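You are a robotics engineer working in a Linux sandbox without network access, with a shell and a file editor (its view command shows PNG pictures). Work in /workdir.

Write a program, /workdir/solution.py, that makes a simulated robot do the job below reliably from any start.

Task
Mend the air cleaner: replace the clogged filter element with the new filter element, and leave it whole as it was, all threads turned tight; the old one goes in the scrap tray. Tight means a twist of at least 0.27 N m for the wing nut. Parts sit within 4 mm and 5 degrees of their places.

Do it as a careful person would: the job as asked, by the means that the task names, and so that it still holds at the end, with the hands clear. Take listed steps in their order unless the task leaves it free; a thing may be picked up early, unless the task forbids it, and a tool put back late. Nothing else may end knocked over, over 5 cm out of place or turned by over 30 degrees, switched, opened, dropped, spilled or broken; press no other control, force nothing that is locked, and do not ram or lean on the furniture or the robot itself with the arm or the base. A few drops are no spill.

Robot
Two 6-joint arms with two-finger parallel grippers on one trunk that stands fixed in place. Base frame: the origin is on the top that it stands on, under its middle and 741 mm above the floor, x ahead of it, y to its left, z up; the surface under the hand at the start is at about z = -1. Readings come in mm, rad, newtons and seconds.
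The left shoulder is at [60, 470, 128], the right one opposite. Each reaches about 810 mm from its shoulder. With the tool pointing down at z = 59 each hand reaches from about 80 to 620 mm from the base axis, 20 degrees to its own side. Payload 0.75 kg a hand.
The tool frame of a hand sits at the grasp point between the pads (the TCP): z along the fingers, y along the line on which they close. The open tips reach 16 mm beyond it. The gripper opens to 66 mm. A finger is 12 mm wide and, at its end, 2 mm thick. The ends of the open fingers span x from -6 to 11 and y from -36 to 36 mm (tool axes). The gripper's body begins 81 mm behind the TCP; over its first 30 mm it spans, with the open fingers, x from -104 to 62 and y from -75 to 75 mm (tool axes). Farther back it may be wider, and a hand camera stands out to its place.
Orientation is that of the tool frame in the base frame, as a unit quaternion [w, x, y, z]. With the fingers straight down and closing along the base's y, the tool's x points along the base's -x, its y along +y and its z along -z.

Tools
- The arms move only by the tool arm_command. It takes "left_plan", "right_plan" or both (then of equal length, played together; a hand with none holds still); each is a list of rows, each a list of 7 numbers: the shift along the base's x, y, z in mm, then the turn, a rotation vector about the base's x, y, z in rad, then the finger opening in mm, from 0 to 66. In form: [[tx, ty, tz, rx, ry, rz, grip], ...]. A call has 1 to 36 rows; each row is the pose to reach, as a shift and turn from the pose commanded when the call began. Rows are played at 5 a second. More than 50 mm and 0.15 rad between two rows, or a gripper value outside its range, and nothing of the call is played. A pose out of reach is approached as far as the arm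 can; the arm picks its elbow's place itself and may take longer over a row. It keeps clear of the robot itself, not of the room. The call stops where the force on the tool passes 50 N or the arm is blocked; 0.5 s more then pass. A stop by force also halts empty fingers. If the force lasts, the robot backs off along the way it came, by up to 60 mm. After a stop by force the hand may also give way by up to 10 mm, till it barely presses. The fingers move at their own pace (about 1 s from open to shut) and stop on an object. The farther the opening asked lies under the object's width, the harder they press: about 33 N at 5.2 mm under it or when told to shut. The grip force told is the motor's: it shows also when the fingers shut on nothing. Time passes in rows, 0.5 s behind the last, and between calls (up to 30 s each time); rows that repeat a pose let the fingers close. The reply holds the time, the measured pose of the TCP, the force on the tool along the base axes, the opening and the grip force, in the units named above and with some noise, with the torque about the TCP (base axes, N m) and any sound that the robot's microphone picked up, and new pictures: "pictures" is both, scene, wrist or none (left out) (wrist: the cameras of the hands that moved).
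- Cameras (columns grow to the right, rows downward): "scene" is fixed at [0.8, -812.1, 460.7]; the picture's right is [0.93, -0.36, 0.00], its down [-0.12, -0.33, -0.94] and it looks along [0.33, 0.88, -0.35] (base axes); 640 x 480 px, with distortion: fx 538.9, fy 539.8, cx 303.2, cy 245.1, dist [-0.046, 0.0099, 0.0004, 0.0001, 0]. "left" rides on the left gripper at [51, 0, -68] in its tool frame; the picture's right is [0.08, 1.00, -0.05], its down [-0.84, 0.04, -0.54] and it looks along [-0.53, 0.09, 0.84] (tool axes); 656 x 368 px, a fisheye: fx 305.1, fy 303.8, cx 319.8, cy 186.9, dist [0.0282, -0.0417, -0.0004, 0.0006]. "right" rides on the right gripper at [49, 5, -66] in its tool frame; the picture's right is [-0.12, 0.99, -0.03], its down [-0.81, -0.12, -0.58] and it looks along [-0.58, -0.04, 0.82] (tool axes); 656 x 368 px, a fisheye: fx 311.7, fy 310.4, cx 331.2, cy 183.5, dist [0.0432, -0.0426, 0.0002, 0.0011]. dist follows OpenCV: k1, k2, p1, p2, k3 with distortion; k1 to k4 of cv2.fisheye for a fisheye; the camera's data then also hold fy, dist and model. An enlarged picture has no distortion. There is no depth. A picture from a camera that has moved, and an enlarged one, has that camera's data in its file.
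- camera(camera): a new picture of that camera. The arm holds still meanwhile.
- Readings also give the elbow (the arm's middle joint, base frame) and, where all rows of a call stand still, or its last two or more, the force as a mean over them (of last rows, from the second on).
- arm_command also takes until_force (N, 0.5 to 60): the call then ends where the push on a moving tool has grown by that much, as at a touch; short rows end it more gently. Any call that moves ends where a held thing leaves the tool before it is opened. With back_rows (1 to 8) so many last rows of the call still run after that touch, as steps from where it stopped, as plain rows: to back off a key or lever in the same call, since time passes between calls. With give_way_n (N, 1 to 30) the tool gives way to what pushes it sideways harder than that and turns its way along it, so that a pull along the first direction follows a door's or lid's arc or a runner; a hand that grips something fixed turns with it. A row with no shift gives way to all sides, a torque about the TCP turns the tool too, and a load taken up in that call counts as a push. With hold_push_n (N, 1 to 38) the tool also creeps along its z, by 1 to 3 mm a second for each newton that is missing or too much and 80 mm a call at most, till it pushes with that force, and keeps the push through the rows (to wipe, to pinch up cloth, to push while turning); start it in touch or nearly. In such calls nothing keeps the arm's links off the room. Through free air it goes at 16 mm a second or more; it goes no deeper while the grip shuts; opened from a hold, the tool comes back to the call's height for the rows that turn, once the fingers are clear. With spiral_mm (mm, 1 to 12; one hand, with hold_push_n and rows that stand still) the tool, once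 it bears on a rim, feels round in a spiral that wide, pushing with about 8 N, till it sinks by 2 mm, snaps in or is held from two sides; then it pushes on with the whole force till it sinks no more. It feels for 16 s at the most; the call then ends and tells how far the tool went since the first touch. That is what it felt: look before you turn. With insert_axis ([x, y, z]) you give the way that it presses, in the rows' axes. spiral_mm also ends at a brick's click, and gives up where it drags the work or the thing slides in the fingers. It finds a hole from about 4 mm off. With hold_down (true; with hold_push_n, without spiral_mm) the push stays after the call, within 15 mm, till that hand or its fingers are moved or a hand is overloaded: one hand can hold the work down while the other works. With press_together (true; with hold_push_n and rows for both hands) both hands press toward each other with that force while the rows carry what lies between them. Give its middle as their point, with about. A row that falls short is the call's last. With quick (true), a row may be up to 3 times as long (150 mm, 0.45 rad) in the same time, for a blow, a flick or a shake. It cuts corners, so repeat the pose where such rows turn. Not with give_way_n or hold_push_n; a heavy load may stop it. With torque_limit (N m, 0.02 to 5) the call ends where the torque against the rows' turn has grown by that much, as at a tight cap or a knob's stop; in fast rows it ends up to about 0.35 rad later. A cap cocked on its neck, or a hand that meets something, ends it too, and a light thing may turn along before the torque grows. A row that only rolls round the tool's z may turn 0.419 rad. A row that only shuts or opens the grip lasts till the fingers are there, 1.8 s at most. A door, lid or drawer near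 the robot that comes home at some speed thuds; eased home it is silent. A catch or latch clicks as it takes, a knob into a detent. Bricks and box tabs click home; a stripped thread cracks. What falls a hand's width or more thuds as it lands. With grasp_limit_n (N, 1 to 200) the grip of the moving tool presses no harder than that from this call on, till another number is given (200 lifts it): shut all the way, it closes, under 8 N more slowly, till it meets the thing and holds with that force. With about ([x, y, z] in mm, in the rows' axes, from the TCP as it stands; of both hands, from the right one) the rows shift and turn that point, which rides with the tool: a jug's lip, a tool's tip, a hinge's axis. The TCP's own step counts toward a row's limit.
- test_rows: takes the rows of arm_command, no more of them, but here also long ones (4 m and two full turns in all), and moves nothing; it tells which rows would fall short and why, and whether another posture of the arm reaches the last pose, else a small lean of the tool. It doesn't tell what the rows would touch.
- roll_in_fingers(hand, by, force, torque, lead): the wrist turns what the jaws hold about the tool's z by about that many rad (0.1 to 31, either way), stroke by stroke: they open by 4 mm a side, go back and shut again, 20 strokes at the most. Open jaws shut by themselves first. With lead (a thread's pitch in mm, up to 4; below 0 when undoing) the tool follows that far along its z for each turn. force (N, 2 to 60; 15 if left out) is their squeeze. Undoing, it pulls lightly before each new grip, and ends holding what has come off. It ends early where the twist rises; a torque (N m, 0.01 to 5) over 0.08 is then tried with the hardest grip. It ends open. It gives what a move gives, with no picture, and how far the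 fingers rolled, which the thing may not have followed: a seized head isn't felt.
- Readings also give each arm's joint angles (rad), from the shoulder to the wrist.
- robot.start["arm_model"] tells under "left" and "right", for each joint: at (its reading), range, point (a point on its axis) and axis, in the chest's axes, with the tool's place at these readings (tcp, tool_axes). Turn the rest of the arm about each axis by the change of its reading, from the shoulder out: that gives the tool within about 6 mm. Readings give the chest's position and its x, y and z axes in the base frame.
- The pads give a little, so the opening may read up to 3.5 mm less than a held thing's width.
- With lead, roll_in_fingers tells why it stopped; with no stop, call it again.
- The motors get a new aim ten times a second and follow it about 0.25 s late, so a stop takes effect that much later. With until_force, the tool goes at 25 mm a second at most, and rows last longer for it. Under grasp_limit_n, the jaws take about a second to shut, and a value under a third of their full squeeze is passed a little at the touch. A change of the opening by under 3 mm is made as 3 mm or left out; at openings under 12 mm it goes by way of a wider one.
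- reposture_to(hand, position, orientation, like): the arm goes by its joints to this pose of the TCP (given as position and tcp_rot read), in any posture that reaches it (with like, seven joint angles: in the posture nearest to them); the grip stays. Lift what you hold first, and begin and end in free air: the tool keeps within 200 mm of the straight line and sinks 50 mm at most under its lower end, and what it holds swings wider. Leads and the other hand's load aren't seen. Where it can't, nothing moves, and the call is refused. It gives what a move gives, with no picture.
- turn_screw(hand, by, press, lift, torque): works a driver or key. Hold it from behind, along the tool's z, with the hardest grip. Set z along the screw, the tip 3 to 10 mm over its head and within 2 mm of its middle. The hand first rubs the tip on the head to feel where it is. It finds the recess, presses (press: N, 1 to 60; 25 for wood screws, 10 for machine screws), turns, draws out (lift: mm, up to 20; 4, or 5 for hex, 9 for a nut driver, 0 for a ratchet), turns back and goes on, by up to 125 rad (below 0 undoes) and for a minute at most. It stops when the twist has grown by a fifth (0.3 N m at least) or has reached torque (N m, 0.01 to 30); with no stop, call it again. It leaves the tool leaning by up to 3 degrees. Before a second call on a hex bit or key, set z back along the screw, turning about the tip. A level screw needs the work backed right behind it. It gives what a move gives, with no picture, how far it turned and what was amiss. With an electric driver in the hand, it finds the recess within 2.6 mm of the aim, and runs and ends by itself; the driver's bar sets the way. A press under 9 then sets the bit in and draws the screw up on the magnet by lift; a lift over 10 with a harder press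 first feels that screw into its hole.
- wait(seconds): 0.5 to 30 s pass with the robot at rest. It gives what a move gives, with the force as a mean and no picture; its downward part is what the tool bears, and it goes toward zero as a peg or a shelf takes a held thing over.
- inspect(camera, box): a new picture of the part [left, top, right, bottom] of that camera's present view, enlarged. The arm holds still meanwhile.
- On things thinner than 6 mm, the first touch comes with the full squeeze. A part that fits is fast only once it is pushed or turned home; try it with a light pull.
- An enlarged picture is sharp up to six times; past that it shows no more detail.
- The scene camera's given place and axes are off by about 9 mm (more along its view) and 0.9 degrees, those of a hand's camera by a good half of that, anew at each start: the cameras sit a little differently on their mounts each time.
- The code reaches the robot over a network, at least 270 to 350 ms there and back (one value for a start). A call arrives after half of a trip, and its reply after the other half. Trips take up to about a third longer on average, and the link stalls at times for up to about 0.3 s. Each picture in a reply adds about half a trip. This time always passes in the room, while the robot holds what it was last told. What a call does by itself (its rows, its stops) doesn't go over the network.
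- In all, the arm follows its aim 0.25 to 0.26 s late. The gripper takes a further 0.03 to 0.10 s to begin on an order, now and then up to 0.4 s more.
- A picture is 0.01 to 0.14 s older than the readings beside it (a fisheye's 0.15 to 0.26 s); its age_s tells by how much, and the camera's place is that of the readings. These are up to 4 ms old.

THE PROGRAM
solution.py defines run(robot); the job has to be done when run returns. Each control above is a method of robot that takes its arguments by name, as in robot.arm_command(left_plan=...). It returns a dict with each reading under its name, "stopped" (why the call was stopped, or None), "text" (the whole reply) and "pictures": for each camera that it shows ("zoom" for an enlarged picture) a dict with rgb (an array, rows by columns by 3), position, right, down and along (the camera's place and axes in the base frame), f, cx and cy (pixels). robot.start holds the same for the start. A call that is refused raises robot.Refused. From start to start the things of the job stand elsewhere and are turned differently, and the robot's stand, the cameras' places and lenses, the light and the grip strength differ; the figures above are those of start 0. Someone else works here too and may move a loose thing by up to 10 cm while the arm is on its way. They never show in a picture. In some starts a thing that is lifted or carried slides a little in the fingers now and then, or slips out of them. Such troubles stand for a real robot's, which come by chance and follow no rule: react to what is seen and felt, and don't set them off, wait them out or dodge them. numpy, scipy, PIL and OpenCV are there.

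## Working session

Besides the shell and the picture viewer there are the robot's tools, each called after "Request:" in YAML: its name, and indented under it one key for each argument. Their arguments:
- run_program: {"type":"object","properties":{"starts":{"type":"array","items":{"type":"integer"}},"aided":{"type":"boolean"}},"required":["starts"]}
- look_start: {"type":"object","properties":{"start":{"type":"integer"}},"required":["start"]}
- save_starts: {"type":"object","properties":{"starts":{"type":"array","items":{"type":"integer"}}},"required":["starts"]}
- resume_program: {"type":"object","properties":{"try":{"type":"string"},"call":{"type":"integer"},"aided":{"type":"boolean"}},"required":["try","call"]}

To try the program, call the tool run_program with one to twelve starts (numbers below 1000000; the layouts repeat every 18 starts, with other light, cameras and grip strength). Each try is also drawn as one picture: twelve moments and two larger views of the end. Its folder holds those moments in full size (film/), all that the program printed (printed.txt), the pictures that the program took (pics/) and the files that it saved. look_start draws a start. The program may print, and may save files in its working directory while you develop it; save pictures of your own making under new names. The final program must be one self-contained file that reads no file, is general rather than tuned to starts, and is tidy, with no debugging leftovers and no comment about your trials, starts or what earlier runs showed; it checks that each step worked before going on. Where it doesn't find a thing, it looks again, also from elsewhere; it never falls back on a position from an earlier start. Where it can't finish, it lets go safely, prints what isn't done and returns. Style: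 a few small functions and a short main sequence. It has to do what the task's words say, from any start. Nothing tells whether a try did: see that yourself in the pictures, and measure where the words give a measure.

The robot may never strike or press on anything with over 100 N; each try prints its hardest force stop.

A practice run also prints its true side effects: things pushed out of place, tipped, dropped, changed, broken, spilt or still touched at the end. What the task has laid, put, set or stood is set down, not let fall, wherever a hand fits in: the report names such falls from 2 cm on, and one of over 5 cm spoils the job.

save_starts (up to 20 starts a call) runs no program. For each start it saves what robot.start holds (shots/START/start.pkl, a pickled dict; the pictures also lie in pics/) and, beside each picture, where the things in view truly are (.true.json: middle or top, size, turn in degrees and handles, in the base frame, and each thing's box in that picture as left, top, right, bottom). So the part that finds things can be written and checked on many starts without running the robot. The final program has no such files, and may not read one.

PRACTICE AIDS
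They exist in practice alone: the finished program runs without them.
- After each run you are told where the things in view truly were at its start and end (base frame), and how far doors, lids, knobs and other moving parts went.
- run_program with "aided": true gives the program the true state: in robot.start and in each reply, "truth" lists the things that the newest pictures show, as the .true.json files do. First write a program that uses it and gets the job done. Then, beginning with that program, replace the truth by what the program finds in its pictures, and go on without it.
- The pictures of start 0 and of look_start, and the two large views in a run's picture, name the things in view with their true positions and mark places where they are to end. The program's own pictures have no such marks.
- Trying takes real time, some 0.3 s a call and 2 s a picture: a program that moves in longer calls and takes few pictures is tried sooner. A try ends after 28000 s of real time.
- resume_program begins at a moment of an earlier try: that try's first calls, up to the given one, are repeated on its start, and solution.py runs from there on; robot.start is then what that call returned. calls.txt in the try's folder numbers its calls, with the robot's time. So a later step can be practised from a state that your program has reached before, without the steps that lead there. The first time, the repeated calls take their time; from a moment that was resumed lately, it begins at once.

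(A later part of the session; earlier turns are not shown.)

```bash
cd /workdir && sed -n 1,760p solution.py
```

```text
"""Replace the filter element of the air cleaner.

Lengths are in mm and angles in rad. The parts' shapes are given in design units; the
factor from those to mm is measured at each start, together with the arms' own errors.
"""
from itertools import islice

import cv2
import numpy as np
from scipy.ndimage import gaussian_filter1d, map_coordinates
from scipy.optimize import least_squares
from scipy.spatial import KDTree
from scipy.spatial.transform import Rotation

UP = np.array([0.0, 0.0, 1.0])
DOWN = np.diag([-1.0, 1.0, -1.0])
ALL_ROUND = np.arange(0, 2 * np.pi, np.pi / 18)


class Trouble(Exception):
    """A step did not work."""


# ---------------------------------------------------------------- geometry

def turn(vector):
    return cv2.Rodrigues(np.asarray(vector, float))[0]


def turn_of(matrix):
    return Rotation.from_matrix(matrix).as_rotvec()


def rot_y(angle):
    c, s = np.cos(angle), np.sin(angle)
    return np.array([[c, 0, s], [0, 1, 0], [-s, 0, c]])


def rot_z(angle):
    c, s = np.cos(angle), np.sin(angle)
    return np.array([[c, -s, 0], [s, c, 0], [0, 0, 1]])


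def length(vector):
    return np.linalg.norm(vector, axis=-1)


def unit(vector):
    return vector / (length(vector)[..., None] + 1e-12)


def flat_distance(a, b):
    return length(np.asarray(a)[..., :2] - np.asarray(b)[..., :2])


def bearing(vector):
    return np.arctan2(vector[1], vector[0])


def wrap(angle, period=2 * np.pi):
    return (angle + period / 2) % period - period / 2


def box(middle, half, step):
    """Places on a grid about the middle."""
    ticks = [np.arange(-int(h / step), int(h / step) + 1) * step for h in half]
    return middle + np.stack(np.meshgrid(*ticks), -1).reshape(-1, 3)


def rings(profile, count=16):
    """Points on coaxial circles given as (radius, height)."""
    angles = np.linspace(0, 2 * np.pi, count, endpoint=False)
    return np.array([(r * np.cos(a), r * np.sin(a), z) for r, z in profile for a in angles])


class Pose:
    """A rigid placement: place p and axes R."""

    def __init__(self, p=(0, 0, 0), R=np.eye(3)):
        self.p, self.R = np.array(p, float), np.array(R, float)

    def __matmul__(self, other):
        return Pose(self.p + self.R @ other.p, self.R @ other.R)

    def __call__(self, points):
        return self.p + np.asarray(points, float) @ self.R.T

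    def inverse(self):
        return Pose(-self.R.T @ self.p, self.R.T)

    def shifted(self, shift):
        return Pose(self.p + shift, self.R)

    def raised(self, height):
        return self.shifted(UP * height)

    def nudged(self, step):
        return Pose(self.p + step[:3], turn(step[3:]) @ self.R)

    def step_to(self, other):
        return np.r_[other.p - self.p, turn_of(other.R @ self.R.T)]

    @property
    def tilt(self):
        return np.arccos(np.clip(self.R[2, 2], -1, 1))

    @property
    def yaw(self):
        return bearing(self.R[:, 0])


# ---------------------------------------------------------------- pictures

class View:
    """A picture together with the pose of the camera that took it."""

    def __init__(self, picture, pose=None):
        self.rgb = picture["rgb"]
        self.focal = np.array([picture["f"], picture.get("fy", picture["f"])])
        self.middle = np.array([picture["cx"], picture["cy"]])
        self.model, self.dist = picture.get("model"), picture.get("dist")
        self.pose = pose or told_pose(picture)
        self.size = np.array(self.rgb.shape[1::-1])
        self.clear = np.pad(np.ones(self.size[::-1] - 6, np.uint8), 3)
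        self.features = {}

    def project(self, points):
        local = (np.asarray(points, float) - self.pose.p) @ self.pose.R
        side = length(local[..., :2]) + 1e-9
        if self.model == "fisheye":
            t = np.minimum(np.arctan2(side, local[..., 2]), 1.4)
            out = t * (1 + sum(k * t ** (2 * i + 2) for i, k in enumerate(self.dist)))
        else:
            out = side / np.maximum(local[..., 2], 0.1 * side)
        return local[..., :2] * (out / side)[..., None] * self.focal + self.middle

    def hide(self, points):
        """Mark what lies behind the hull of these points as unseen."""
        cv2.fillConvexPoly(self.clear, cv2.convexHull(self.project(points).astype(np.int32)), 0)

    def shows(self, pixels):
        column, row = np.moveaxis(np.clip(pixels, 0, self.size - 1).astype(int), -1, 0)
        return self.clear[row, column] > 0

    def reduced(self, factor):
        """The same view with fewer pixels."""
        size = tuple(int(n // factor) for n in self.size)
        share = size[0] / self.size[0]
        cx, cy = (self.middle + 0.5) * share - 0.5
        rgb = cv2.resize(self.rgb, size, interpolation=cv2.INTER_AREA)
        view = View({"rgb": rgb, "f": self.focal[0] * share, "cx": cx, "cy": cy}, self.pose)
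        view.clear &= cv2.resize(self.clear, size)
        return view

    def feature(self, name):
        """A map that is high on things of the named look."""
        if name not in self.features:
            r, g, b = cv2.split(cv2.GaussianBlur(self.rgb.astype(np.float32), (0, 0), 0.8))
            self.features[name] = FEATURES[name](r, g, b)
        return self.features[name]

    def sample(self, name, pixels):
        return sample(self.feature(name), pixels)


def grain(*channels):
    """The way that edges run, as a complex number of twice their normal's angle; 0 where plain."""
    slopes = [cv2.GaussianBlur(np.log(c + 15), (0, 0), 2) for c in channels]
    slopes = [cv2.Sobel(c, -1, 1, 0) + 1j * cv2.Sobel(c, -1, 0, 1) for c in slopes]
    return sum(s ** 2 for s in slopes) / (sum(abs(s) ** 2 for s in slopes) + 0.012)


def above_median(image):
    return image - np.median(image)


def grime(r, g, b):
    """High on what is darker and browner than the table, but not red."""
    brown = above_median(np.log((r + 15) / (b + 15))) - 0.3 * above_median(np.log(g + 15))
    return np.minimum(brown + 0.03, 0.35 - FEATURES["red"](r, g, b))


def edges(*channels):
    """The greatest contrast among near pixels."""
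    logs = [cv2.GaussianBlur(np.log(c + 15), (0, 0), 1) for c in channels]
    return np.max([cv2.morphologyEx(c, cv2.MORPH_GRADIENT, np.ones((5, 5))) for c in logs], 0)


FEATURES = {
    "grain": grain,
    "r": lambda r, g, b: r,
    "g": lambda r, g, b: g,
    "b": lambda r, g, b: b,
    "blue": lambda r, g, b: (b - r) / (b + r + 30),
    "red": lambda r, g, b: (r - np.maximum(g, b)) / (r + np.maximum(g, b) + 30),
    "dark": lambda r, g, b: -0.5 * above_median(np.log(np.max([r, g, b], 0) + 10)),
    "grime": grime,
    "edges": edges,
    "glint": lambda r, g, b: 0.65 * edges(r, g, b),
}


def told_pose(picture):
    axes = np.array([picture["right"], picture["down"], picture["along"]]).T
    return Pose(picture["position"], Rotation.from_matrix(axes).as_matrix())


def sample(image, pixels):
    return map_coordinates(image, [pixels[..., 1], pixels[..., 0]], order=1, mode="nearest")


class Outline:
    """Points on a thing's edges, with the way along each edge and the way out of the thing.

    Of a hull, only the points on the silhouette count. With faces (the normals of the two
    faces that meet in each point), a point counts where one of them is turned to the camera.
    """

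    def __init__(self, points, along, out, feature=None, hull=False, faces=None, sharp=True):
        self.points, self.along, self.out = points, along, out
        self.feature, self.hull, self.faces, self.sharp = feature, hull, faces, sharp

    def facing(self, view, pose):
        if self.faces is None:
            return np.ones(len(self.points), bool)
        sight = pose.inverse()(view.pose.p) - self.points
        first, second = ((self.faces * sight[:, None]).sum(2) > 0).T
        return (first != second) | (first & self.sharp)

    def seen(self, view, pose):
        """The points that can show, their pixels and their outward normals in the picture."""
        pixels = view.project(pose(self.points))
        tangent = view.project(pose(self.points + 0.01 * self.along)) - pixels
        normal = unit(tangent[:, ::-1] * [1, -1])
        keep = view.shows(pixels) & self.facing(view, pose)
        if self.hull:
            out = pixels - pixels.mean(0)
            corners = cv2.convexHull(pixels.astype(np.float32), returnPoints=False)[:, 0]
            keep &= np.isin(np.arange(len(pixels)), corners)
        else:
            out = view.project(pose(self.points + 0.01 * self.out)) - pixels
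        normal *= np.where((normal * out).sum(1) < 0, -1, 1)[:, None]
        return self.points[keep], pixels[keep], normal[keep]


def circles(profile, feature, scale=1.0, hull=True, count=96):
    """Outline of coaxial circles given as (radius, height); a negative radius is a bore."""
    angle = np.linspace(0, 2 * np.pi, count, endpoint=False)
    radial = np.c_[np.cos(angle), np.sin(angle), 0 * angle]
    points = np.vstack([radial * abs(r) + UP * z for r, z in profile]) * scale
    out = np.vstack([radial * np.sign(r) for r, _ in profile])
    return Outline(points, np.cross(UP, out), out, feature, hull)


def lines(segments, feature, scale=1.0, spacing=0.8):
    """Outline of straight edges given as (start, end, way out)."""
    points, along, out = [], [], []
    for start, end, way in segments:
        start, end = np.array(start, float), np.array(end, float)
        count = max(2, int(length(end - start) / spacing))
        for share in np.linspace(0, 1, count + 2)[1:-1]:
            points.append(start + (end - start) * share)
            along.append(unit(end - start))
            out.append(way)
    return Outline(np.array(points) * scale, np.array(along), np.array(out, float), feature)


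def prism(corners, depth, scale, spacing=1.3):
    """Outline of a prism with rounded sides; its corners run counter-clockwise about depth."""
    corners, depth = np.array(corners, float), np.array(depth, float)
    sides = np.roll(corners, -1, 0) - corners
    normals, axis = unit(np.cross(sides, depth)), unit(depth)
    rows = []
    for corner, side, normal, before in zip(corners, sides, normals, np.roll(normals, 1, 0)):
        for start, run, other in ((corner, side, -axis), (corner + depth, side, axis), (corner, depth, before)):
            count = max(1, round(length(run) / spacing))
            rows += [(start + run * (i + 0.5) / count, unit(run), normal, (normal, other), run is side)
                     for i in range(count)]
    points, along, out, faces, sharp = map(np.array, zip(*rows))
    return Outline(points * scale, along, out, faces=faces, sharp=sharp)


def find_edges(view, feature, pixels, normals, reach):
    """Along each normal, the offset of the edge where the feature falls, and whether there is one.

    Colour is blurrier than brightness, so a near search goes by the plain contrast.
    """
    offsets = np.arange(-reach - 3, reach + 3.01, 0.5)
    spots = pixels[:, None] + normals[:, None] * offsets[:, None]

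    def fall_of(name):
        return -2 * gaussian_filter1d(view.sample(name, spots), 1.2, axis=1, order=1)

    fall = fall_of(feature or "g")
    found = fall.max(1) > 0.012
    if reach <= 4 or feature is None:
        fall = length(np.stack([fall_of(name) for name in ("r", "g", "b")], -1))
        found = (found | (feature is None)) & (fall.max(1) > 2.5)
    best = np.clip((fall * (1 - 0.5 * (offsets / offsets[-1]) ** 2)).argmax(1), 1, len(offsets) - 2)
    before, peak, after = (fall[np.arange(len(best)), best + i] for i in (-1, 0, 1))
    fine = np.clip((before - after) / (2 * np.minimum(before - 2 * peak + after, -1e-9)), -1, 1)
    offset = offsets[best] + 0.5 * fine
    return offset, found & (abs(offset) < reach)


class Fit:
    """A pose found in pictures, the share of the outline that matched, and its information."""

    def __init__(self, pose, match, information):
        self.pose, self.match, self.information = pose, match, information


def fit_outlines(views, outlines, guess, spread, reaches=(24, 16, 10, 6, 4, 3, 2)):
    """Move the guess till the outlines lie on edges; spread tells how far it may be off."""
    pose, prior = guess, np.diag(1 / np.asarray(spread, float) ** 2)
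    for reach in reaches:
        slopes, misses, found = [], [], []
        for view in views:
            for outline in outlines:
                points, pixels, normals = outline.seen(view, pose)
                offset, there = find_edges(view, outline.feature, pixels, normals, reach)
                moved = [view.project(pose.nudged(1e-4 * e)(points)) - pixels for e in np.eye(6)]
                slopes.append(1e4 * (np.array(moved) * normals).sum(2).T)
                misses.append(offset)
                found.append(there)
        slopes, misses, found = np.vstack(slopes), np.hstack(misses), np.hstack(found)
        step, back = np.zeros(6), pose.step_to(guess)
        for width in reach * np.array([1, 0.5, 0.3, 0.2, 0.15, 0.15]):
            weight = found / (1 + ((misses - slopes @ step) / (2 * width)) ** 2) ** 2 / (5 * width) ** 2
            information = slopes.T @ (slopes * weight[:, None])
            step = np.linalg.solve(information + prior, slopes.T @ (weight * misses) + prior @ back)
        pose = pose.nudged(step)
    matched = found & (abs(misses - slopes @ step) < 1.2)
    return Fit(pose, matched.sum() / max(len(matched), 30), information)


def best_poses(views, outlines, turns, places, count=1):
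    """The turns, each at its best place, where the outlines run along edges best, with their scores."""
    scores = np.zeros((len(turns), len(places)))
    for view in views:
        for score, axes in zip(scores, turns):
            facing = [o.facing(view, Pose(places.mean(0), axes)) for o in outlines]
            points = np.vstack([o.points[keep] for o, keep in zip(outlines, facing)]) @ axes.T
            along = np.vstack([o.along[keep] for o, keep in zip(outlines, facing)]) @ axes.T
            middle = places.mean(0) + points
            normal = unit(view.project(middle + 0.01 * along) - view.project(middle)) @ [1j, -1]
            pixels = view.project(places[:, None] + points)
            shown = view.shows(pixels)
            agreement = (view.sample("grain", pixels) * normal.conj() ** 2).real * shown
            score += agreement.sum(1) / np.maximum(shown.sum(1), len(points) / 2)
    return [(Pose(places[scores[i].argmax()], turns[i]), scores[i].max() / len(views))
            for i in np.argsort(-scores.max(1))[:count]]


def evidence(views, feature, level, points):
    """For each point, from 1 where the views show the feature to -1 where they don't; 0 if unseen."""
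    votes, seen = 0, 0
    for view in views:
        pixels = view.project(points)
        known = view.shows(pixels)
        votes += known * np.clip((view.sample(feature, pixels) - level) / 0.04, -1, 1)
        seen += known
    return votes / np.maximum(seen, 1)


def best_places(views, places, feature, inside, outside):
    """Places where the points inside show the feature and those outside don't, with scores, the best first."""
< truncated lines 368-481 >
... - low) / 2, 0.007)
            led = np.select(ways, [low, high], np.clip(lag, low + margin, high - margin))
            if abs(led - lag).max() > 0.02:
                rows.append(before - led)
            rows.append(target - led)
            before, lag = np.where(ways[0] | ways[1], target, before), led
        rows = self.in_short_steps(rows)
        if not all(self.play(part, **options) for part in np.array_split(rows, len(rows) // 36 + 1)):
            return False
        if not contact:
            learnt = np.array([0.2, 0.4, 0.3, 0.15, 0.15, 0.15]) * (self.lag - lag) * ways
            self.slack_error = np.clip(self.slack_error + learnt, -0.008, 0.008)
        return True

    def anchor(self):
        """Give the present command outright; commands by rows are relative, and so they drift."""
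        row = self.q - self.lag
        pose = forward(self.shoulder, row)
        *xyz, w = Rotation.from_matrix(pose.R).as_quat()
        try:
            self.read(self.robot.reposture_to(hand=self.name, position=list(pose.p), orientation=[w, *xyz],
                                              like=self.reply[self.name + "_joint angles"]))
        except self.robot.Refused:
            return
        self.lag, self.adrift = self.q - row, False

    def in_short_steps(self, rows):
        short = [self.q - self.lag]
        for row in rows:
            step = forward(self.shoulder, short[-1]).step_to(forward(self.shoulder, row))
            count = int(max(length(step[:3]) / 45, length(step[3:]) / 0.14)) + 1
            short += list(np.linspace(short[-1], row, count + 1)[1:])
        return short[1:]

    def play(self, rows, **options):
        """Send joint commands; False if the call was cut short."""
        start = forward(self.shoulder, self.q - self.lag)
        plan = [[*start.step_to(forward(self.shoulder, row)), self.grip] for row in rows]
        self.read(self.robot.arm_command(**{self.name + "_plan": plan}, **options))
        whole = not self.reply["stopped"] and "out of reach" not in self.reply["text"]
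        self.lag = (self.q - rows[-1]) * whole
        if self.load:
            part = self.load
            part.pose = self.pose @ self.held
            if self.opening < 0.6 * part.width or "left the tool" in self.reply["text"]:
                self.load, part.fell = None, True
                raise Trouble(f"the {part.name} slipped out of the fingers")
        return whole

    def path(self, pose, step):
        """Joint targets along the straight way from here to the pose."""
        first, last, here = self.q, self.joints(pose), self.pose
        targets = [first]
        for share in np.linspace(0, 1, 61)[1:]:
            axes = forward(self.shoulder, first + share * (last - first) + self.offsets).R
            targets.append(self.joints(Pose(here.p + share * (pose.p - here.p), axes)))
        targets = np.unwrap(targets, axis=0)
        poses = [forward(self.shoulder, q) for q in targets]
        steps = np.array([a.step_to(b) for a, b in zip(poses, poses[1:])])
        rows = np.r_[0, np.cumsum(np.maximum(length(steps[:, :3]) / step, length(steps[:, 3:]) / 0.115))]
        marks = np.linspace(0, rows[-1], int(rows[-1]) + 2)[1:]
        return np.array([np.interp(marks, rows, joint) for joint in targets.T]).T

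    def move(self, pose, grip=None, step=30, **options):
        return self.command(self.path(pose, step), grip, **options)

    def correct(self, pose, point=TIPS, flat=0.7, height=1.2, tries=8):
        """Trim the pose with as few of the big joints as will do, since those stick the most."""
        allowed = np.array([flat, flat, height, 0.02, 0.02, 0.02])

        def frame(q):
            return forward(self.shoulder, q + self.offsets) @ Pose(point)

        for _ in range(tries):
            miss = frame(self.q).step_to(pose @ Pose(point)) / allowed
            if abs(miss).max() < 1:
                return True
            slopes = np.array([frame(self.q).step_to(frame(self.q + 1e-4 * e)) / allowed for e in np.eye(6)]).T
            for held in ([0, 1, 2], [0, 1], [1, 2], [1], []):
                free = slopes * ~np.isin(np.arange(6), held) * 1e4
                change = np.linalg.lstsq(free, miss, rcond=1e-9)[0]
                if abs(miss - free @ change).max() < 0.75:
                    break
            count = int(abs(change).max() / 0.03) + 1
            if not self.command(np.linspace(self.q, self.q + change, count + 1)[1:]):
                break
        return False

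    def settle(self, pose, grip=None, step=30, **options):
        self.move(pose, grip, step)
        return self.correct(pose, **options)

    def set_grip(self, grip, **options):
        """Take the strain off the arm, move the fingers and wait till they are at rest."""
        self.play([self.q - np.r_[(slack(self.q) + self.slack_error).mean(0)[:5], self.lag[5]]])
        self.grip, self.adrift = float(np.clip(grip, 0, 66)), True
        for _ in range(4):
            before = self.opening
            self.read(self.robot.arm_command(**{self.name + "_plan": [[0] * 6 + [self.grip]]}, **options))
            if min(abs(self.opening - before), abs(self.opening - self.grip)) < 1:
                break
        return self.opening

    def has(self, part, tool):
        """Note that the part was gripped with the tool at that pose; the fingers centre what they grip."""
        self.load, self.held = part, tool.inverse() @ part.pose
        self.held.p[1] = np.sign(self.held.p[1]) * part.grasp_offset
        self.grasped, part.fell = self.held, False

    def zoom(self, point, radius, masked=True):
        """An enlarged view of the ball of that radius about the point."""
        whole = View(self.lens, self.pose @ self.mount)
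        half = whole.focal[0] * np.arcsin(min(0.75, radius / length(point - whole.pose.p)))
        half = max(half, 56)
        middle = np.clip(whole.project(point), [half, 20], whole.size - [half, 20])
        span = np.array([half, min(half, middle[1], whole.size[1] - middle[1])])
        frame = [int(v) for v in np.r_[middle - span, middle + span]]
        picture = self.robot.inspect(camera=self.name, box=frame)["pictures"]["zoom"]
        told_tool = told_pose(picture) @ self.told_mount.inverse()
        tool = forward(self.shoulder, inverse(self.shoulder, told_tool) + self.offsets)
        view = View(picture, tool @ self.mount)
        view.tool, view.opening = tool, self.opening
        for side in (1, -1) if masked else ():
            view.hide(tool((FINGER + [0, self.opening / 2, 0]) * [1, side, 1]))
        return view

    def aimed(self, point, back, lean=0.0, roll=0.0, sway=0.0):
        """The tool's pose that far back from a point, leaning away from the shoulder."""
        axes = rot_z(bearing(point - self.shoulder)) @ turn([sway, -lean, 0]) @ DOWN @ rot_z(roll)
        return Pose(point - back * axes[:, 2], axes)

    def least_lean(self, point, back, bend=0.6):
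        """The smallest lean at which the tool reaches that far back from the point."""
        for lean in np.arange(0, 1.0, 0.01):
            if self.reaches(self.aimed(point, back, lean), bend):
                return lean
        raise Trouble("a place is out of reach")

    def eased(self, pose, pivot=TIPS, bend=0.55):
        """The pose, leant about a point of the tool by no more than it takes to reach it."""
        axis = np.cross(unit((pose.p - self.shoulder) * [1, 1, 0]), UP)
        for lean in sorted(np.arange(-80, 100) / 100, key=abs):
            leant = (pose @ Pose(pivot)).nudged(np.r_[0, 0, 0, lean * axis]) @ Pose(-pivot)
            if self.reaches(leant, bend):
                return leant
        raise Trouble("a place is out of reach")


# ---------------------------------------------------------------- the parts

# Design units. Heights on the cleaner count from the top of its lid; circles are (radius, height).
CLEANER = [(57, -57), (62.05, -45.3), (61, -24), (59.1, -15.2)]
WASHER = [(12.1, 0.5), (12.1, 7.5)]
WING = [(5.8, 8.6), (9.5, 16.8), (10.8, 17.6), (14.8, 17.6), (16.1, 16.5), (16.7, 11.5), (11, 2.5), (6.3, 1.3)]
STUD_TIP, TABLE = 14.0, -122.2
USUAL_SCALE = 1.17
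TRAY_HEIGHT = 32  # mm


class Part:
    """A round part with its origin at its foot; pose is where it was last known to be."""

    reaches, least_score, least_hint = (10, 8, 6, 4, 3, 2), 0.48, 0.2
    stances = [np.eye(3)], [turn(tilt) for tilt in rings([(0.15, 0), (0.35, 0)], 8)]

    def __init__(self, name, scale, levels, size, grasp, outlines, feature, inside, outside, waist=0, fallen=()):
        self.name, self.outlines, self.feature = name, outlines, feature
        self.seat, self.entry = levels
        self.radius, self.height = scale * np.array(size)
        self.grasp_offset, self.grasp_height, self.width = scale * np.array(grasp)
        self.inside, self.outside = scale * rings(inside), scale * rings(outside)
        self.waist = scale * waist  # the height at which it is widest
        self.fallen = [(tilt, scale * lift) for tilt, lift in fallen]  # other ways to lie, tipped about its x
        self.large = self.radius > 30
        self.pose = self.aside = None
        self.fell = False  # whether it slipped out of the fingers and has not been taken up since

    def hints(self, views, places):
        """Those of the places where something that looks like the part shows."""
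        for place, score in islice(best_places(views, places, self.feature, self.inside, self.outside), 3):
            if score > self.least_hint:
                yield place

    def match(self, views, turns, middle, span, spread):
        """Try the outlines at these turns within the span of the middle; gives the best pose and its score."""
        places = box(middle, span, self.radius / 40 + 0.3)
        (guess, _), = best_poses([view.reduced(2) for view in views], self.outlines, turns, places)
        pose = fit_outlines(views, self.outlines, guess, spread, self.reaches).pose
        return best_poses(views, self.outlines, [pose.R], pose.p[None])[0]

    def measure_held(self, view, held):
        """The part's pose in the tool frame, from a view given in that frame, and how well it shows.

        One view doesn't tell how far off a small part is, so that is taken to slide only downwards.
        """
        if self.large:
            return self.match([view], [held.R], held.p, (9, 0, 9), [3, 0.5, 3, 0.1, 0.1, 1e-3])
        return self.match([view], [held.R], held.p, (0, 0, 9), [0.01, 0.5, 3, 1e-3, 1e-3, 1e-3])

    def lies(self):
        """Ways that the part may lie, the likeliest first, as (turns, lift of its origin, doubt about that)."""
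        for turns in self.stances:
            yield turns, 0, 4.5
        for tilt, lift in self.fallen:
            yield [rot_z(yaw) @ turn([tilt, 0, 0]) for yaw in ALL_ROUND], lift, 3.5
        for turns in self.stances:
            yield turns, 0, 12 + self.radius / 5

    def under(self, pose):
        """The place that the part rests on."""
        tilts, lifts = zip((0, 0), *self.fallen)
        return pose.p - UP * np.interp(pose.tilt, tilts, lifts)

    def refine(self, views, rough):
        pose, score = self.match(views, [rough.R], rough.p, [self.radius / 20 + 1] * 3, [4, 4, 4, 0.1, 0.1, 0.05])
        colours = {name: evidence(views, name, 0.15, pose(self.inside)).mean() > 0 for name in ("red", "blue")}
        return pose, score * all(shows == (name == self.feature) for name, shows in colours.items())

    def measure(self, views, around):
        """The part's pose in close views of about where it lies, and how well it shows."""
        small, found = [view.reduced(4) for view in views], []
        span, step = self.radius / 2 + 6, self.radius / 18 + 0.4
        for turns, lift, doubt in self.lies():
            roughs = best_poses(small, self.outlines, turns, box(around + UP * lift, (span, span, doubt), step), 4)
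            found += [self.refine(views, rough) for rough, _ in roughs]
            pose, score = max(found, key=lambda each: each[1])
            if score > 1.2 * self.least_score:
                break
        return pose, score


class Nut(Part):
    """The wing nut; it mirrors what is near, so it is known by its edges alone."""

    reaches, least_score, least_hint = (6, 4, 3, 2), 0.33, 0.5
    stances = ([rot_z(yaw) for yaw in np.arange(0, np.pi, 0.12)],)

    def __init__(self, scale):
        bore = circles([(-2.94, 8.1), (-2.94, 0.6)], None, scale, False, 20)
        bore.faces = np.repeat([(UP, UP), (-UP, -UP)], 20, 0)
        hub = prism(rings([(6.5, 0.3)], 30), (0, 0, 8.1), scale)
        wings = [prism([(end * r, -1.7 * end, z) for r, z in WING], (0, 3.4 * end, 0), scale) for end in (1, -1)]
        super().__init__("wing nut", scale, (8, STUD_TIP), (17, 17.6), (0, 5.1, 12), [bore, hub, *wings],
                         "glint", [(3, 6), (6.5, 6)], [(25, 6), (30, 6)], 13.5, [(1.57, 6.3), (2, 9.3), (3.14, 17.6)])

    def refine(self, views, rough):
        turns = [rot_z(a) @ rough.R for a in (-0.06, 0, 0.06)]
        return self.match(views, turns, rough.p, (1.7, 1.7, 2.5), [1, 1, 1, 0.01, 0.01, 0.1])

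    def measure_held(self, view, held):
        turns = [held.R @ rot_z(a) for a in np.arange(-0.55, 0.56, 0.05)]
        return self.match([view], turns, held.p, (0, 1, 9), [0.01, 1, 3, 1e-3, 1e-3, 0.1])


def make_parts(scale):
    def element(name, feature, edge):
        outlines = [circles([(54.3, 35.5), (-39.6, 35.5)], edge, scale, False)]
        return Part(name, scale, (-53.5, -45.3), (54.3, 35.5), (47, 24, 14), outlines, feature,
                    [(43, 35.5), (51, 35.5)], [(20, 35.5), (61, 35.5), (70, 35.5)])

    washer = Part("sealing washer", scale, (0, STUD_TIP), (12, 8), (0, 5.2, 23),
                  [circles(WASHER, "red", scale, count=48), circles([(-2.9, 8)], None, scale, False, 24)],
                  "red", [(6, 8), (10, 8)], [(17, 4), (21, 4)], 4, [(1.57, 12)])
    lid = Part("lid", scale, (-24, STUD_TIP - 6), (61, 24), (0, 16.5, 40),
               [circles([(61, 0), (59.1, 8.8)], "blue", scale),
                circles([(18.5, 24.2), (-2.9, 24.2)], None, scale, False, 24)],
               "blue", [(26, 11), (42, 10), (56, 9)], [(68, 4), (78, 4)])
    return Nut(scale), washer, lid, element("clogged element", "grime", None), element("new element", "red", "red")


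def tray_in(views, height):
    """The middle of the tray's rim if the views show it whole, else None."""
    x, y = np.mgrid[-100:700:3, -750:750:3]
    places = np.dstack([x, y, np.full(x.shape, height)])
    count, blobs = cv2.connectedComponents((evidence(views, "red", 0.15, places) > 0.1).astype(np.uint8))
    for blob in range(1, count):
        points = places[blobs == blob][:, :2]
        middle, sides, _ = cv2.minAreaRect(points.astype(np.float32))
        if 155 < min(sides) and max(sides) < min(220, min(sides) + 18) and 9 * len(points) > 0.4 * np.prod(sides):
            return np.r_[middle, height]
```

```bash
cd /workdir && for s in 101 110 111; do echo == $s; grep -v -E '^[0-9]+ [0-9.]+ s [a-z_]+$' runs/027_start$s/calls.txt | head -20; tail -1 runs/027_start$s/calls.txt; done; for d in runs/027_start*; do echo $d $(grep -c -v -E '^[0-9]+ [0-9.]+ s [a-z_]+$' $d/calls.txt); done; ls runs/027_start101/pics | head; ls runs/027_start101/pics | wc -l
```

```text
== 101
944 1629.4 s arm_command
== 110
830 1428.2 s arm_command
== 111
888 1580.3 s arm_command
runs/027_start100 0
runs/027_start101 0
runs/027_start102 0
runs/027_start103 0
runs/027_start104 0
runs/027_start105 0
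runs/027_start106 0
runs/027_start107 0
runs/027_start108 0
runs/027_start109 0
runs/027_start110 0
runs/027_start111 0
000_left.json
000_left.png
000_right.json
000_right.png
000_scene.json
000_scene.png
003_zoom.json
003_zoom.png
007_zoom.json
007_zoom.png
256
```

```bash
cd /workdir && sed -n 366,482p solution.py
```

```text
def best_places(views, places, feature, inside, outside):
    """Places where the points inside show the feature and those outside don't, with scores, the best first."""
    scores = np.array([sign * evidence(views, feature, 0.15, places[:, None] + points).mean(1)
                       for points, sign in ((inside, 1), (outside, -1))])
    total, radius = scores.mean(0) + scores.min(0), length(outside[:, :2]).min()
    while total.max() > -np.inf:
        best = total.argmax()
        near = flat_distance(places, places[best]) < radius
        yield places[near & (total > total[best] - 0.02)].mean(0), scores[:, best].min()
        total[near] = -np.inf


# ---------------------------------------------------------------- arms

UPPER_ARM, FOREARM, HAND, ELBOW_SET = 305.85, 300.0, 199.8, 0.196
FULL_REACH = 700  # from the shoulder, with the hand leaning out
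TIP_X, TIP_Z = 4.0, 16.0
TIPS = np.array([TIP_X, 0, TIP_Z])  # middle of the finger tips in the tool frame
PADS = TIPS - [0, 0, 4]
FINGER = np.array([(10, 0, 17), (10, 3, 17), (-2, 0, 17), (-30, 6, -55), (-30, 45, -55), (19, 36, -28),
                   (24, 48, -50)])


def forward(shoulder, q):
    """Pose of the tool for six joint angles."""
    base = rot_z(q[0])
    forearm = base @ rot_y(q[1] + q[2])
    tool = forearm @ rot_z(q[3]) @ rot_y(q[4]) @ rot_z(q[5])
    elbow = shoulder + UPPER_ARM * (base @ rot_y(q[1] + ELBOW_SET))[:, 2]
    return Pose(elbow + FOREARM * forearm[:, 2] + HAND * tool[:, 2], tool)


def inverse(shoulder, pose):
    """Joint angles, elbow up, for a pose of the tool; out of reach, the arm is stretched."""
    wrist = pose.p - HAND * pose.R[:, 2] - shoulder
    cosine = (wrist @ wrist - UPPER_ARM ** 2 - FOREARM ** 2) / (2 * UPPER_ARM * FOREARM)
    bend = np.arccos(np.clip(cosine, -1, 1))
    upper = np.arctan2(length(wrist[:2]), wrist[2])
    upper -= np.arctan2(FOREARM * np.sin(bend), UPPER_ARM + FOREARM * np.cos(bend))
    m = (rot_z(bearing(wrist)) @ rot_y(upper + bend)).T @ pose.R
    return np.array([bearing(wrist), upper - ELBOW_SET, bend + ELBOW_SET, np.arctan2(m[1, 2], m[0, 2]),
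                     np.arccos(np.clip(m[2, 2], -1, 1)), np.arctan2(m[2, 1], -m[2, 0])])


def slack(q):
    """The two ends of the band in which each joint rests off its command."""
    reach = UPPER_ARM * np.sin(q[1] + ELBOW_SET) + FOREARM * np.sin(q[1] + q[2])
    reach += 50 * np.sin(q[1] + q[2] + q[4])
    middle = np.array([0, 0.063 * (reach - 92), 6.5, 0, 0, 0]) / 1000
    half = np.array([2.5, 4.5 + 0.031 * reach, 8.5, 2.8, 4, 3]) / 1000
    return np.array([middle - half, middle + half])


def finger_edges(opening, rise=22):
    """The fingers' edges that the hand's camera sees, in the tool frame."""
    edges = []
    for side in (1, -1):
        near = np.array([TIP_X + 5, side * opening / 2, TIP_Z])
        far, outer = near - [10, 0, 0], near + [0, side * 1.5, 0]
        edges += [(outer + rise * np.array([0.17, 0.5 * side, -1]), outer, (1, 0, 0)),
                  (near, far, (0, -side, 0)),
                  (far, far + rise * np.array([-0.38, 0.1 * side, -1]), (0, -side, 0))]
    return edges


class Arm:
    """One arm with its hand and camera; poses are true ones, as far as it is calibrated."""

    def __init__(self, robot, name):
        self.robot, self.name = robot, name
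        self.side = 1 if name == "left" else -1
        self.shoulder = np.add(robot.start["arm_model"][name]["point"][1], robot.start["chest position"])
        self.offsets, self.mount_error = np.zeros(6), np.zeros(6)
        self.read(robot.start)
        self.lag, self.slack_error = np.zeros(6), np.zeros((2, 6))
        self.grip, self.adrift = 66.0, True
        self.load = None  # the part in the fingers
        self.grasped = self.held = None  # its pose in the tool frame: when it was taken, and as last seen
        self.lens = robot.start["pictures"][name]
        self.told_mount = forward(self.shoulder, self.q).inverse() @ told_pose(self.lens)

    def read(self, reply):
        w, *xyz = reply[self.name + "_tcp_rot"]
        told = Pose(reply[self.name + "_position"], Rotation.from_quat([*xyz, w]).as_matrix())
        self.q = inverse(self.shoulder, told)
        self.opening = reply[self.name + "_opening"]
        self.twist = np.dot(reply[self.name + "_moment"], told.R[:, 2])
        self.support = reply[self.name + "_wrist_force"][2]
        self.reply = reply

    @property
    def pose(self):
        return forward(self.shoulder, self.q + self.offsets)

    @property
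    def mount(self):
        return self.told_mount.nudged(self.mount_error)

    def joints(self, pose):
        return inverse(self.shoulder, pose) - self.offsets

    def reaches(self, pose, bend=0.5):
        q = self.joints(pose)
        return (bend < q[2] - ELBOW_SET < 2.5 and q[1] < 1.15 and abs(q[3]) < 1.4
                and 0.3 < q[4] < 2.13 and abs(q[5]) < 2.9)

    def command(self, targets, grip=None, contact=False, **options):
        """Pass through joint targets, leading each joint by the slack that it takes up."""
        if self.adrift and not contact:
            self.anchor()
        self.grip = self.grip if grip is None else float(np.clip(grip, 0, 66))
        before, lag, rows = self.q, self.lag, []
        for target in targets:
            low, high = slack(target) + self.slack_error
            ways = [target - before > 4e-4, before - target > 4e-4]
            margin = np.minimum((high - low) / 2, 0.007)
            led = np.select(ways, [low, high], np.clip(lag, low + margin, high - margin))
```

```bash
cd /workdir && cat src/e_cell.py src/g_nut.py src/z_main.py
```

```text
# ---------------------------------------------------------------- the workplace

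class Cell:
    """The robot and what it has learnt about its workplace."""

    def __init__(self, robot):
        self.arms = [Arm(robot, "left"), Arm(robot, "right")]
        self.scale = USUAL_SCALE
        self.top = None  # where the top of the seated lid is
        self.tray = None  # the middle of the tray's rim
        self.parts = ()
        self.open_table = None  # the places on the table that a hand can get at
        self.clutter = KDTree([[0, 0]])  # where things that are no part of the job stand

    @property
    def table(self):
        return self.on_axis(TABLE)[2]

    def on_axis(self, height):
        return self.top + UP * height * self.scale

    def nearest_arm(self, *places):
        return min(self.arms, key=lambda arm: max(flat_distance(arm.shoulder, place) for place in places))

    def make_room_for(self, arm):
        park(self.arms[arm is self.arms[0]])


def own_side(arm):
    return np.array([280.0, arm.side * 370, 0])


def park(arm):
    pose = arm.aimed(own_side(arm), 340, 0.25)
    if length(arm.pose.p - pose.p) > 40:
        if arm.pose.p[2] < 230:
            arm.move(arm.eased(arm.pose.raised(240 - arm.pose.p[2])), step=15)
        arm.move(pose)


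def overview(arm):
    park(arm)
    return arm.zoom(own_side(arm), 400)


def wide_views(cell):
    """More and more views of the table from high up."""
    views = [overview(arm) for arm in cell.arms]
    yield views
    for x, y, roll in ((330, 100, 0), (230, 150, 1.2), (380, 330, -1.0), (250, 520, 0)):
        for arm in cell.arms:
            cell.make_room_for(arm)
            place = np.array([x, arm.side * y, 0])
            arm.move(arm.eased(arm.aimed(place, 350, 0.3, arm.side * roll)))
            views.append(arm.zoom(place, 400))
            yield views[-2:]


def spot_cleaner(views, places):
    inside, outside = rings([(32, -14), (44, -14), (55, -15)]), rings([(76, -18), (88, -18)])
    return next(best_places(views, places, "blue", USUAL_SCALE * inside, USUAL_SCALE * outside))


def find_cleaner(cell):
    for views in wide_views(cell):
        cell.top, score = spot_cleaner(views, box([320, 0, 140], (170, 260, 0), 7))
        note("rough", cell.top, score, keep=views)
        if score > 0.4:
            return
    raise Trouble("the air cleaner was not found")


def find_tray(cell):
    for views in wide_views(cell):
        for view in views:
            cell.tray = tray_in([view], cell.table + TRAY_HEIGHT)
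            if cell.tray is not None:
                note("tray", cell.tray)
                return
    raise Trouble("the scrap tray was not found")


def sight_cleaner(cell, arm):
    """Views of the closed cleaner from several postures, as (joints, its pose in the camera)."""
    outlines = [circles(CLEANER, "blue", cell.scale), circles(WASHER, "red", cell.scale, count=32)]
    guess, sights = Pose(cell.top), []
    for back, lean, roll, sway in ((170, 0.25, -0.8, 0), (130, 0.1, -2.2, 0.25), (85, 0, -1.6, 0),
                                   (85, 0, 0.3, 0), (85, 0, 2.2, 0), (150, 0.1, 1.0, -0.25)) * 2:
        lean += arm.least_lean(cell.top, back, 0.75)
        arm.move(arm.aimed(guess.p, back, lean, roll * arm.side, sway), 66)
        view = arm.zoom(guess.p - 25 * UP, 105 if sights else 140)
        guess.p, _ = spot_cleaner([view], box(guess.p, (60, 60, 0), 4))
        fit = fit_outlines([view], outlines, guess, [20, 20, 20, 0.06, 0.06, 1e-3],
                           (50, 35, 24, 16, 10, 6, 4, 3, 2))
        note("sight", arm.name, fit.match, fit.pose.p, show=(view, outlines, fit.pose))
        if fit.match > 0.6:
            guess = fit.pose
            sights.append((arm.joints(view.tool), view.pose.inverse() @ fit.pose))
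        if len(sights) == 6:
            return sights
    raise Trouble("the air cleaner could not be measured")


def sight_fingers(arm):
    """The middle of the finger tips in the camera's frame."""
    for _ in range(3):
        views = []
        for opening in (35, 66):
            arm.set_grip(opening)
            views.insert(0, arm.zoom(arm.pose(TIPS), 50, masked=False))
        fit = fit_fingers(views)
        note("fingers", arm.name, fit.match, show=(views[0], [lines(finger_edges(66), "dark")], fit.pose))
        if fit.match > 0.6:
            return (views[0].pose.inverse() @ fit.pose)(TIPS)
        arm.move(arm.pose @ Pose(R=rot_z(-0.7 * arm.side)))
    raise Trouble("the fingers could not be measured")


def calibrate(cell):
    """Find the joints' offsets, the cameras' mounts and the cleaner's place and size together."""
    data = []
    for arm in cell.arms:
        cell.make_room_for(arm)
        data.append((arm, sight_cleaner(cell, arm), sight_fingers(arm)))
    spread = np.r_[[0.02, 0.008, 0.012, 0.03, 0.03, 0.03], [4] * 3, [0.006] * 3]

    def misses(x):
        out = []
        for (arm, sights, tips), own in zip(data, x[4:].reshape(2, 12)):
            mount = arm.told_mount.nudged(own[6:])
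            out += [own / spread, (mount(tips) - TIPS) / 0.2]
            for q, seen in sights:
                lid = forward(arm.shoulder, q + own[:6]) @ mount @ Pose(seen.p * x[3], seen.R)
                out += [(lid.p - x[:3]) / 0.3, lid.R[:2, 2] / 0.003]
        return np.concatenate(out)

    x = least_squares(misses, np.r_[cell.top, 1, np.zeros(24)], loss="soft_l1", f_scale=2, x_scale="jac").x
    cell.top, cell.scale = x[:3], cell.scale * x[3]
    for (arm, _, _), own in zip(data, x[4:].reshape(2, 12)):
        arm.offsets, arm.mount_error = own[:6], own[6:]
        note("cal", arm.name, np.degrees(own[:6]), own[6:9], np.degrees(own[9:]))
    note("cleaner", cell.top, "size", cell.scale * 124 / 1.029, "rms", misses(x).std(), keep=[(a.name, a.shoulder, a.told_mount, s, t) for a, s, t in data])


def distance_to(mask, step):
    """For each cell of a map, how far it is to the mask, specks left aside."""
    _, blobs, stats, _ = cv2.connectedComponentsWithStats(mask.astype(np.uint8))
    large = stats[:, 2:4].max(1) * step > 60
    return step * cv2.distanceTransform(np.uint8(~(mask & large[blobs])), cv2.DIST_L2, 5)


def free_places(cell, arm, parts, views):
    """For each of the parts, a place on the bare table with room for it and for the hand."""
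    x, y = np.mgrid[-100:700:4, -750:750:4]
    places = np.dstack([x, y, np.full(x.shape, cell.table)])
    taken = np.all([evidence([view], "edges", 0.14, places) >= 0 for view in views], 0)

    def clearance(discs):
        return np.min([flat_distance(places, middle) - radius for middle, radius in discs], 0)

    bases = [(each.shoulder, 100) for each in cell.arms]
    room = clearance([(cell.tray, 125), (cell.top, 100)] + [(middle, 125) for middle, _ in bases]
                     + [(p.pose.p, p.radius) for p in cell.parts if p not in parts])
    from_clutter = distance_to(taken & (room > 45), 4)
    headroom = np.minimum(from_clutter, clearance([(0 * UP, 60)] + bases))
    if cell.open_table is None:
        cell.clutter = KDTree(places[from_clutter == 0][:, :2])
        _, areas = cv2.connectedComponents(np.uint8(headroom > 20))
        cell.open_table = places[areas == areas.flat[flat_distance(places, cell.top).argmin()]]
    headroom = np.minimum(headroom, clearance([(cell.top, 80)]))
    room = np.minimum(room, distance_to(taken, 4) + 10)
    for part in parts:
        reach = (530 if part.large else 480) - flat_distance(places, arm.shoulder)
        spare = np.min([headroom - 110, room - max(part.radius + 30, 55), reach], 0)
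        merit = np.minimum(spare, 10) - 0.02 * flat_distance(places, cell.top) - 0.04 * np.maximum(x, 200)
        merit += 0.06 * np.minimum(flat_distance(places, arm.shoulder), 290)
        part.aside = places.reshape(-1, 3)[merit.argmax()]
        note("free", part.name, part.aside, spare.ravel()[merit.argmax()])
        room = np.minimum(room, flat_distance(places, part.aside) - part.radius)
    note("places", keep=dict(views=views, tall=np.uint8(headroom > 110), chosen=[p.aside for p in parts]))


def choose_places(cell, arm, parts):
    free_places(cell, arm, parts, [overview(each) for each in cell.arms])


# ---------------------------------------------------------------- the thread

END_ROLL = 2.7
TIGHT = 1.05  # N m as read; well over the 0.27 asked for, since the reading includes friction
ROUND_WINGS = 60  # opening at which the fingers pass round the wings


def on_nut(cell, arm, foot, roll, held):
    """The tool's pose at that roll with the nut's foot there, leaning as little as will do."""
    lean = arm.least_lean(cell.on_axis(STUD_TIP + 3), 18, 0.58)
    return Pose(foot, arm.aimed(foot, 0, lean, roll).R @ DOWN) @ held.inverse()


def see_nut(cell, arm, nut, span=3.0):
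    """Measure the nut's height and turn on the stud; False if it is not there."""
    place = np.r_[cell.top[:2], nut.pose.p[2]]
    view = arm.zoom(place + UP * 12, 32)
    roughs = best_poses([view.reduced(4)], nut.outlines, nut.stances[0], box(place, (2, 2, span), 1), 2)
    pose, score = max((nut.refine([view], rough) for rough, _ in roughs), key=lambda found: found[1])
    sight = pose(UP * 9) - view.pose.p
    pose.p += sight * (sight[:2] @ (place - pose.p)[:2]) / (sight[:2] @ sight[:2])
    note("nut", score, pose.p - cell.on_axis(8), np.degrees(pose.yaw), show=(view, nut.outlines, pose)); truth("nut")
    if score > nut.least_score:
        nut.pose = Pose(np.r_[place[:2], pose.p[2]], pose.R)
    return score > nut.least_score


def grip_nut(cell, arm, nut, way):
    """Shut the fingers on the hub, with room to roll the given way; gives the foot's place and the roll."""
    roll = wrap(bearing(cell.top - arm.shoulder) - nut.pose.yaw + 1.2 * way, np.pi) - 1.2 * way
    foot = np.r_[cell.top[:2], max(nut.pose.p[2] - 1.5, cell.on_axis(nut.seat)[2] + 1)]
    tool = on_nut(cell, arm, foot, roll, usual_hold(nut))
    if arm.pose.p[2] > tool.p[2] + 15:
        arm.move(arm.eased(tool.raised(25)), ROUND_WINGS)
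    arm.settle(tool, ROUND_WINGS, step=6, point=PADS, flat=1.3, height=1.6)
    arm.set_grip(0, grasp_limit_n=200)
    note("gripped", arm.opening, roll)
    return foot, roll


def roll_nut(cell, arm, foot, first, last, held):
    rolls = np.linspace(first, last, int(abs(last - first) / 0.125) + 2)[1:]
    arm.command([arm.joints(on_nut(cell, arm, foot, roll, held)) for roll in rolls], contact=True)


def comes_off(arm, nut, pull=17):
    """Try the gripped nut with a light pull (N, friction included), and lift it clear of the stud if it gives."""
    start, arm.load = arm.pose, None
    for rise in range(1, 40, 2):
        whole = arm.move(arm.eased(start.raised(rise), PADS, 0.45), step=3, contact=True)
        risen, gripped = arm.pose.p[2] - start.p[2], arm.opening > 0.7 * nut.width
        if not whole or not gripped or arm.support < -pull:
            break
        if risen > 14:
            note("pull", rise, risen, arm.support, arm.opening)
            arm.has(nut, start)
            return True
    note("pull", rise, risen, arm.support, arm.opening)
    if gripped and risen > 2:
        arm.move(start, step=3, contact=True)
    return False


def hover_over_nut(cell, arm, nut):
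    for roll in (0, 1, -1):
        travel(cell, arm, on_nut(cell, arm, cell.on_axis(nut.seat), roll, usual_hold(nut)).raised(32), ROUND_WINGS)
        if see_nut(cell, arm, nut, 6):
            return
    raise Trouble("the wing nut is not on its stud")


def turn_off(cell, arm, nut, goal):
    """Turn the nut, half a turn a stroke, till it lifts off the stud."""
    if not is_seated(cell, nut, 8):
        return take(cell, arm, nut, goal)
    hover_over_nut(cell, arm, nut)
    for stroke in range(24):
        foot, roll = grip_nut(cell, arm, nut, -1)
        if 0.7 * nut.width < arm.opening < 1.4 * nut.width:
            roll_nut(cell, arm, foot, roll, -END_ROLL, usual_hold(nut))
            nut.pose = Pose(nut.pose.p, rot_z(arm.pose.yaw))
            may_be_off = stroke > 5 or nut.pose.p[2] > cell.on_axis(nut.seat)[2] + 1.2
            if may_be_off and comes_off(arm, nut, 11 + stroke / 2):
                return
        arm.set_grip(ROUND_WINGS)
        if not see_nut(cell, arm, nut):
            hover_over_nut(cell, arm, nut)
    raise Trouble("the wing nut would not come off")


def unscrew(cell, nut):
    take_off(cell, nut, turn_off)


def start_nut(cell, arm):
    """Set the held nut on the stud and turn it till a pull shows that the thread has caught."""
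    nut = arm.load
    if arm.held.tilt < np.pi - 0.17:
        return put_aside(cell, arm)
    arm.grasped = arm.held = arm.held @ Pose(R=rot_z(np.pi * (arm.held.R[0, 0] > 0)))
    for tool in offers(cell, arm, [bearing(cell.top - arm.shoulder) + END_ROLL - 0.3]):
        foot = np.r_[tool(arm.held.p)[:2], nut.pose.p[2] - 2]
        roll_nut(cell, arm, foot, 0.3 - END_ROLL, END_ROLL - 0.3, arm.held)
        check_hold(arm)
        if not comes_off(arm, nut):
            arm.set_grip(ROUND_WINGS)
            return
    raise Trouble("the wing nut would not catch its thread")


def screw_on(cell, nut):
    bring(cell, nut, cell.top, start_nut, lambda arm: is_seated(cell, nut, 7))


def turn_home(cell, arm, nut):
    """One stroke, in short steps once the nut bears; gives the greatest twist."""
    foot, roll = grip_nut(cell, arm, nut, 1)
    twist = 0
    while roll < END_ROLL and twist < TIGHT and 0.7 * nut.width < arm.opening < 1.6 * nut.width:
        goal = min(roll + (0.35 if twist < 0.16 else 0.06), END_ROLL)
        roll_nut(cell, arm, foot, roll, goal, usual_hold(nut))
        roll, twist = goal, max(twist, -arm.twist)
        if twist > 0.15: note("  twist", roll, arm.twist, arm.opening, arm.support)
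    arm.set_grip(ROUND_WINGS)
    return twist


def tighten(cell, nut):
    """Turn the nut till it is felt to be tight, and seen to be down on the washer and to turn no more."""
    arm = cell.nearest_arm(cell.top)
    hover_over_nut(cell, arm, nut)
    for _ in range(24):
        before = nut.pose.yaw
        twist = turn_home(cell, arm, nut)
        if not see_nut(cell, arm, nut):
            hover_over_nut(cell, arm, nut)
        if twist >= TIGHT and abs(wrap(nut.pose.yaw - before, np.pi)) < 0.1:
            if not is_seated(cell, nut, 3.5):
                raise Trouble("the wing nut binds above its seat")
            return
    raise Trouble("the wing nut would not tighten")


# ---------------------------------------------------------------- the job

def survey(cell):
    """Measure the arms and find the cleaner, the tray, the new element and room for the parts."""
    find_cleaner(cell)
    calibrate(cell)
    cell.parts = nut, washer, lid, old, new = make_parts(cell.scale)
    for part in (nut, washer, lid, old):
        part.pose = Pose(cell.on_axis(part.seat))
    find_tray(cell)
    locate(cell, new, cell.top)
    choose_places(cell, cell.nearest_arm(cell.top), [lid, nut, washer]); checkpoint(cell, "cal")
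    return cell.parts


def withdraw(cell):
    free_hands(cell)
    for arm in sorted(cell.arms, key=lambda arm: arm.pose.p[2]):
        park(arm)


@guarded
def run(robot):
    cell = _C[0] = Cell(Spy(robot))
    steps = []
    try:
        nut, washer, lid, old, new = survey(cell)
        steps = [(unscrew, nut), (take_off, washer), (take_off, lid), (scrap, old),
                 (fit_on, new), (fit_on, lid), (fit_on, washer), (screw_on, nut), (tighten, nut)]
        while steps:
            step, part = steps[0]
            step(cell, part); checkpoint(cell, step.__name__ + "_" + part.name[:3])
            steps.pop(0)
    except (Trouble, robot.Refused) as trouble:
        left = [f"{step.__name__.replace('_', ' ')} the {part.name}" for step, part in steps]
        print(f"Stopped: {trouble}. Not done: {', '.join(left) or 'the whole job'}."); note("STOPPED", trouble)
    try:
        withdraw(cell)
    except (Trouble, robot.Refused) as trouble:
        print(f"The hands are not clear: {trouble}.")
```

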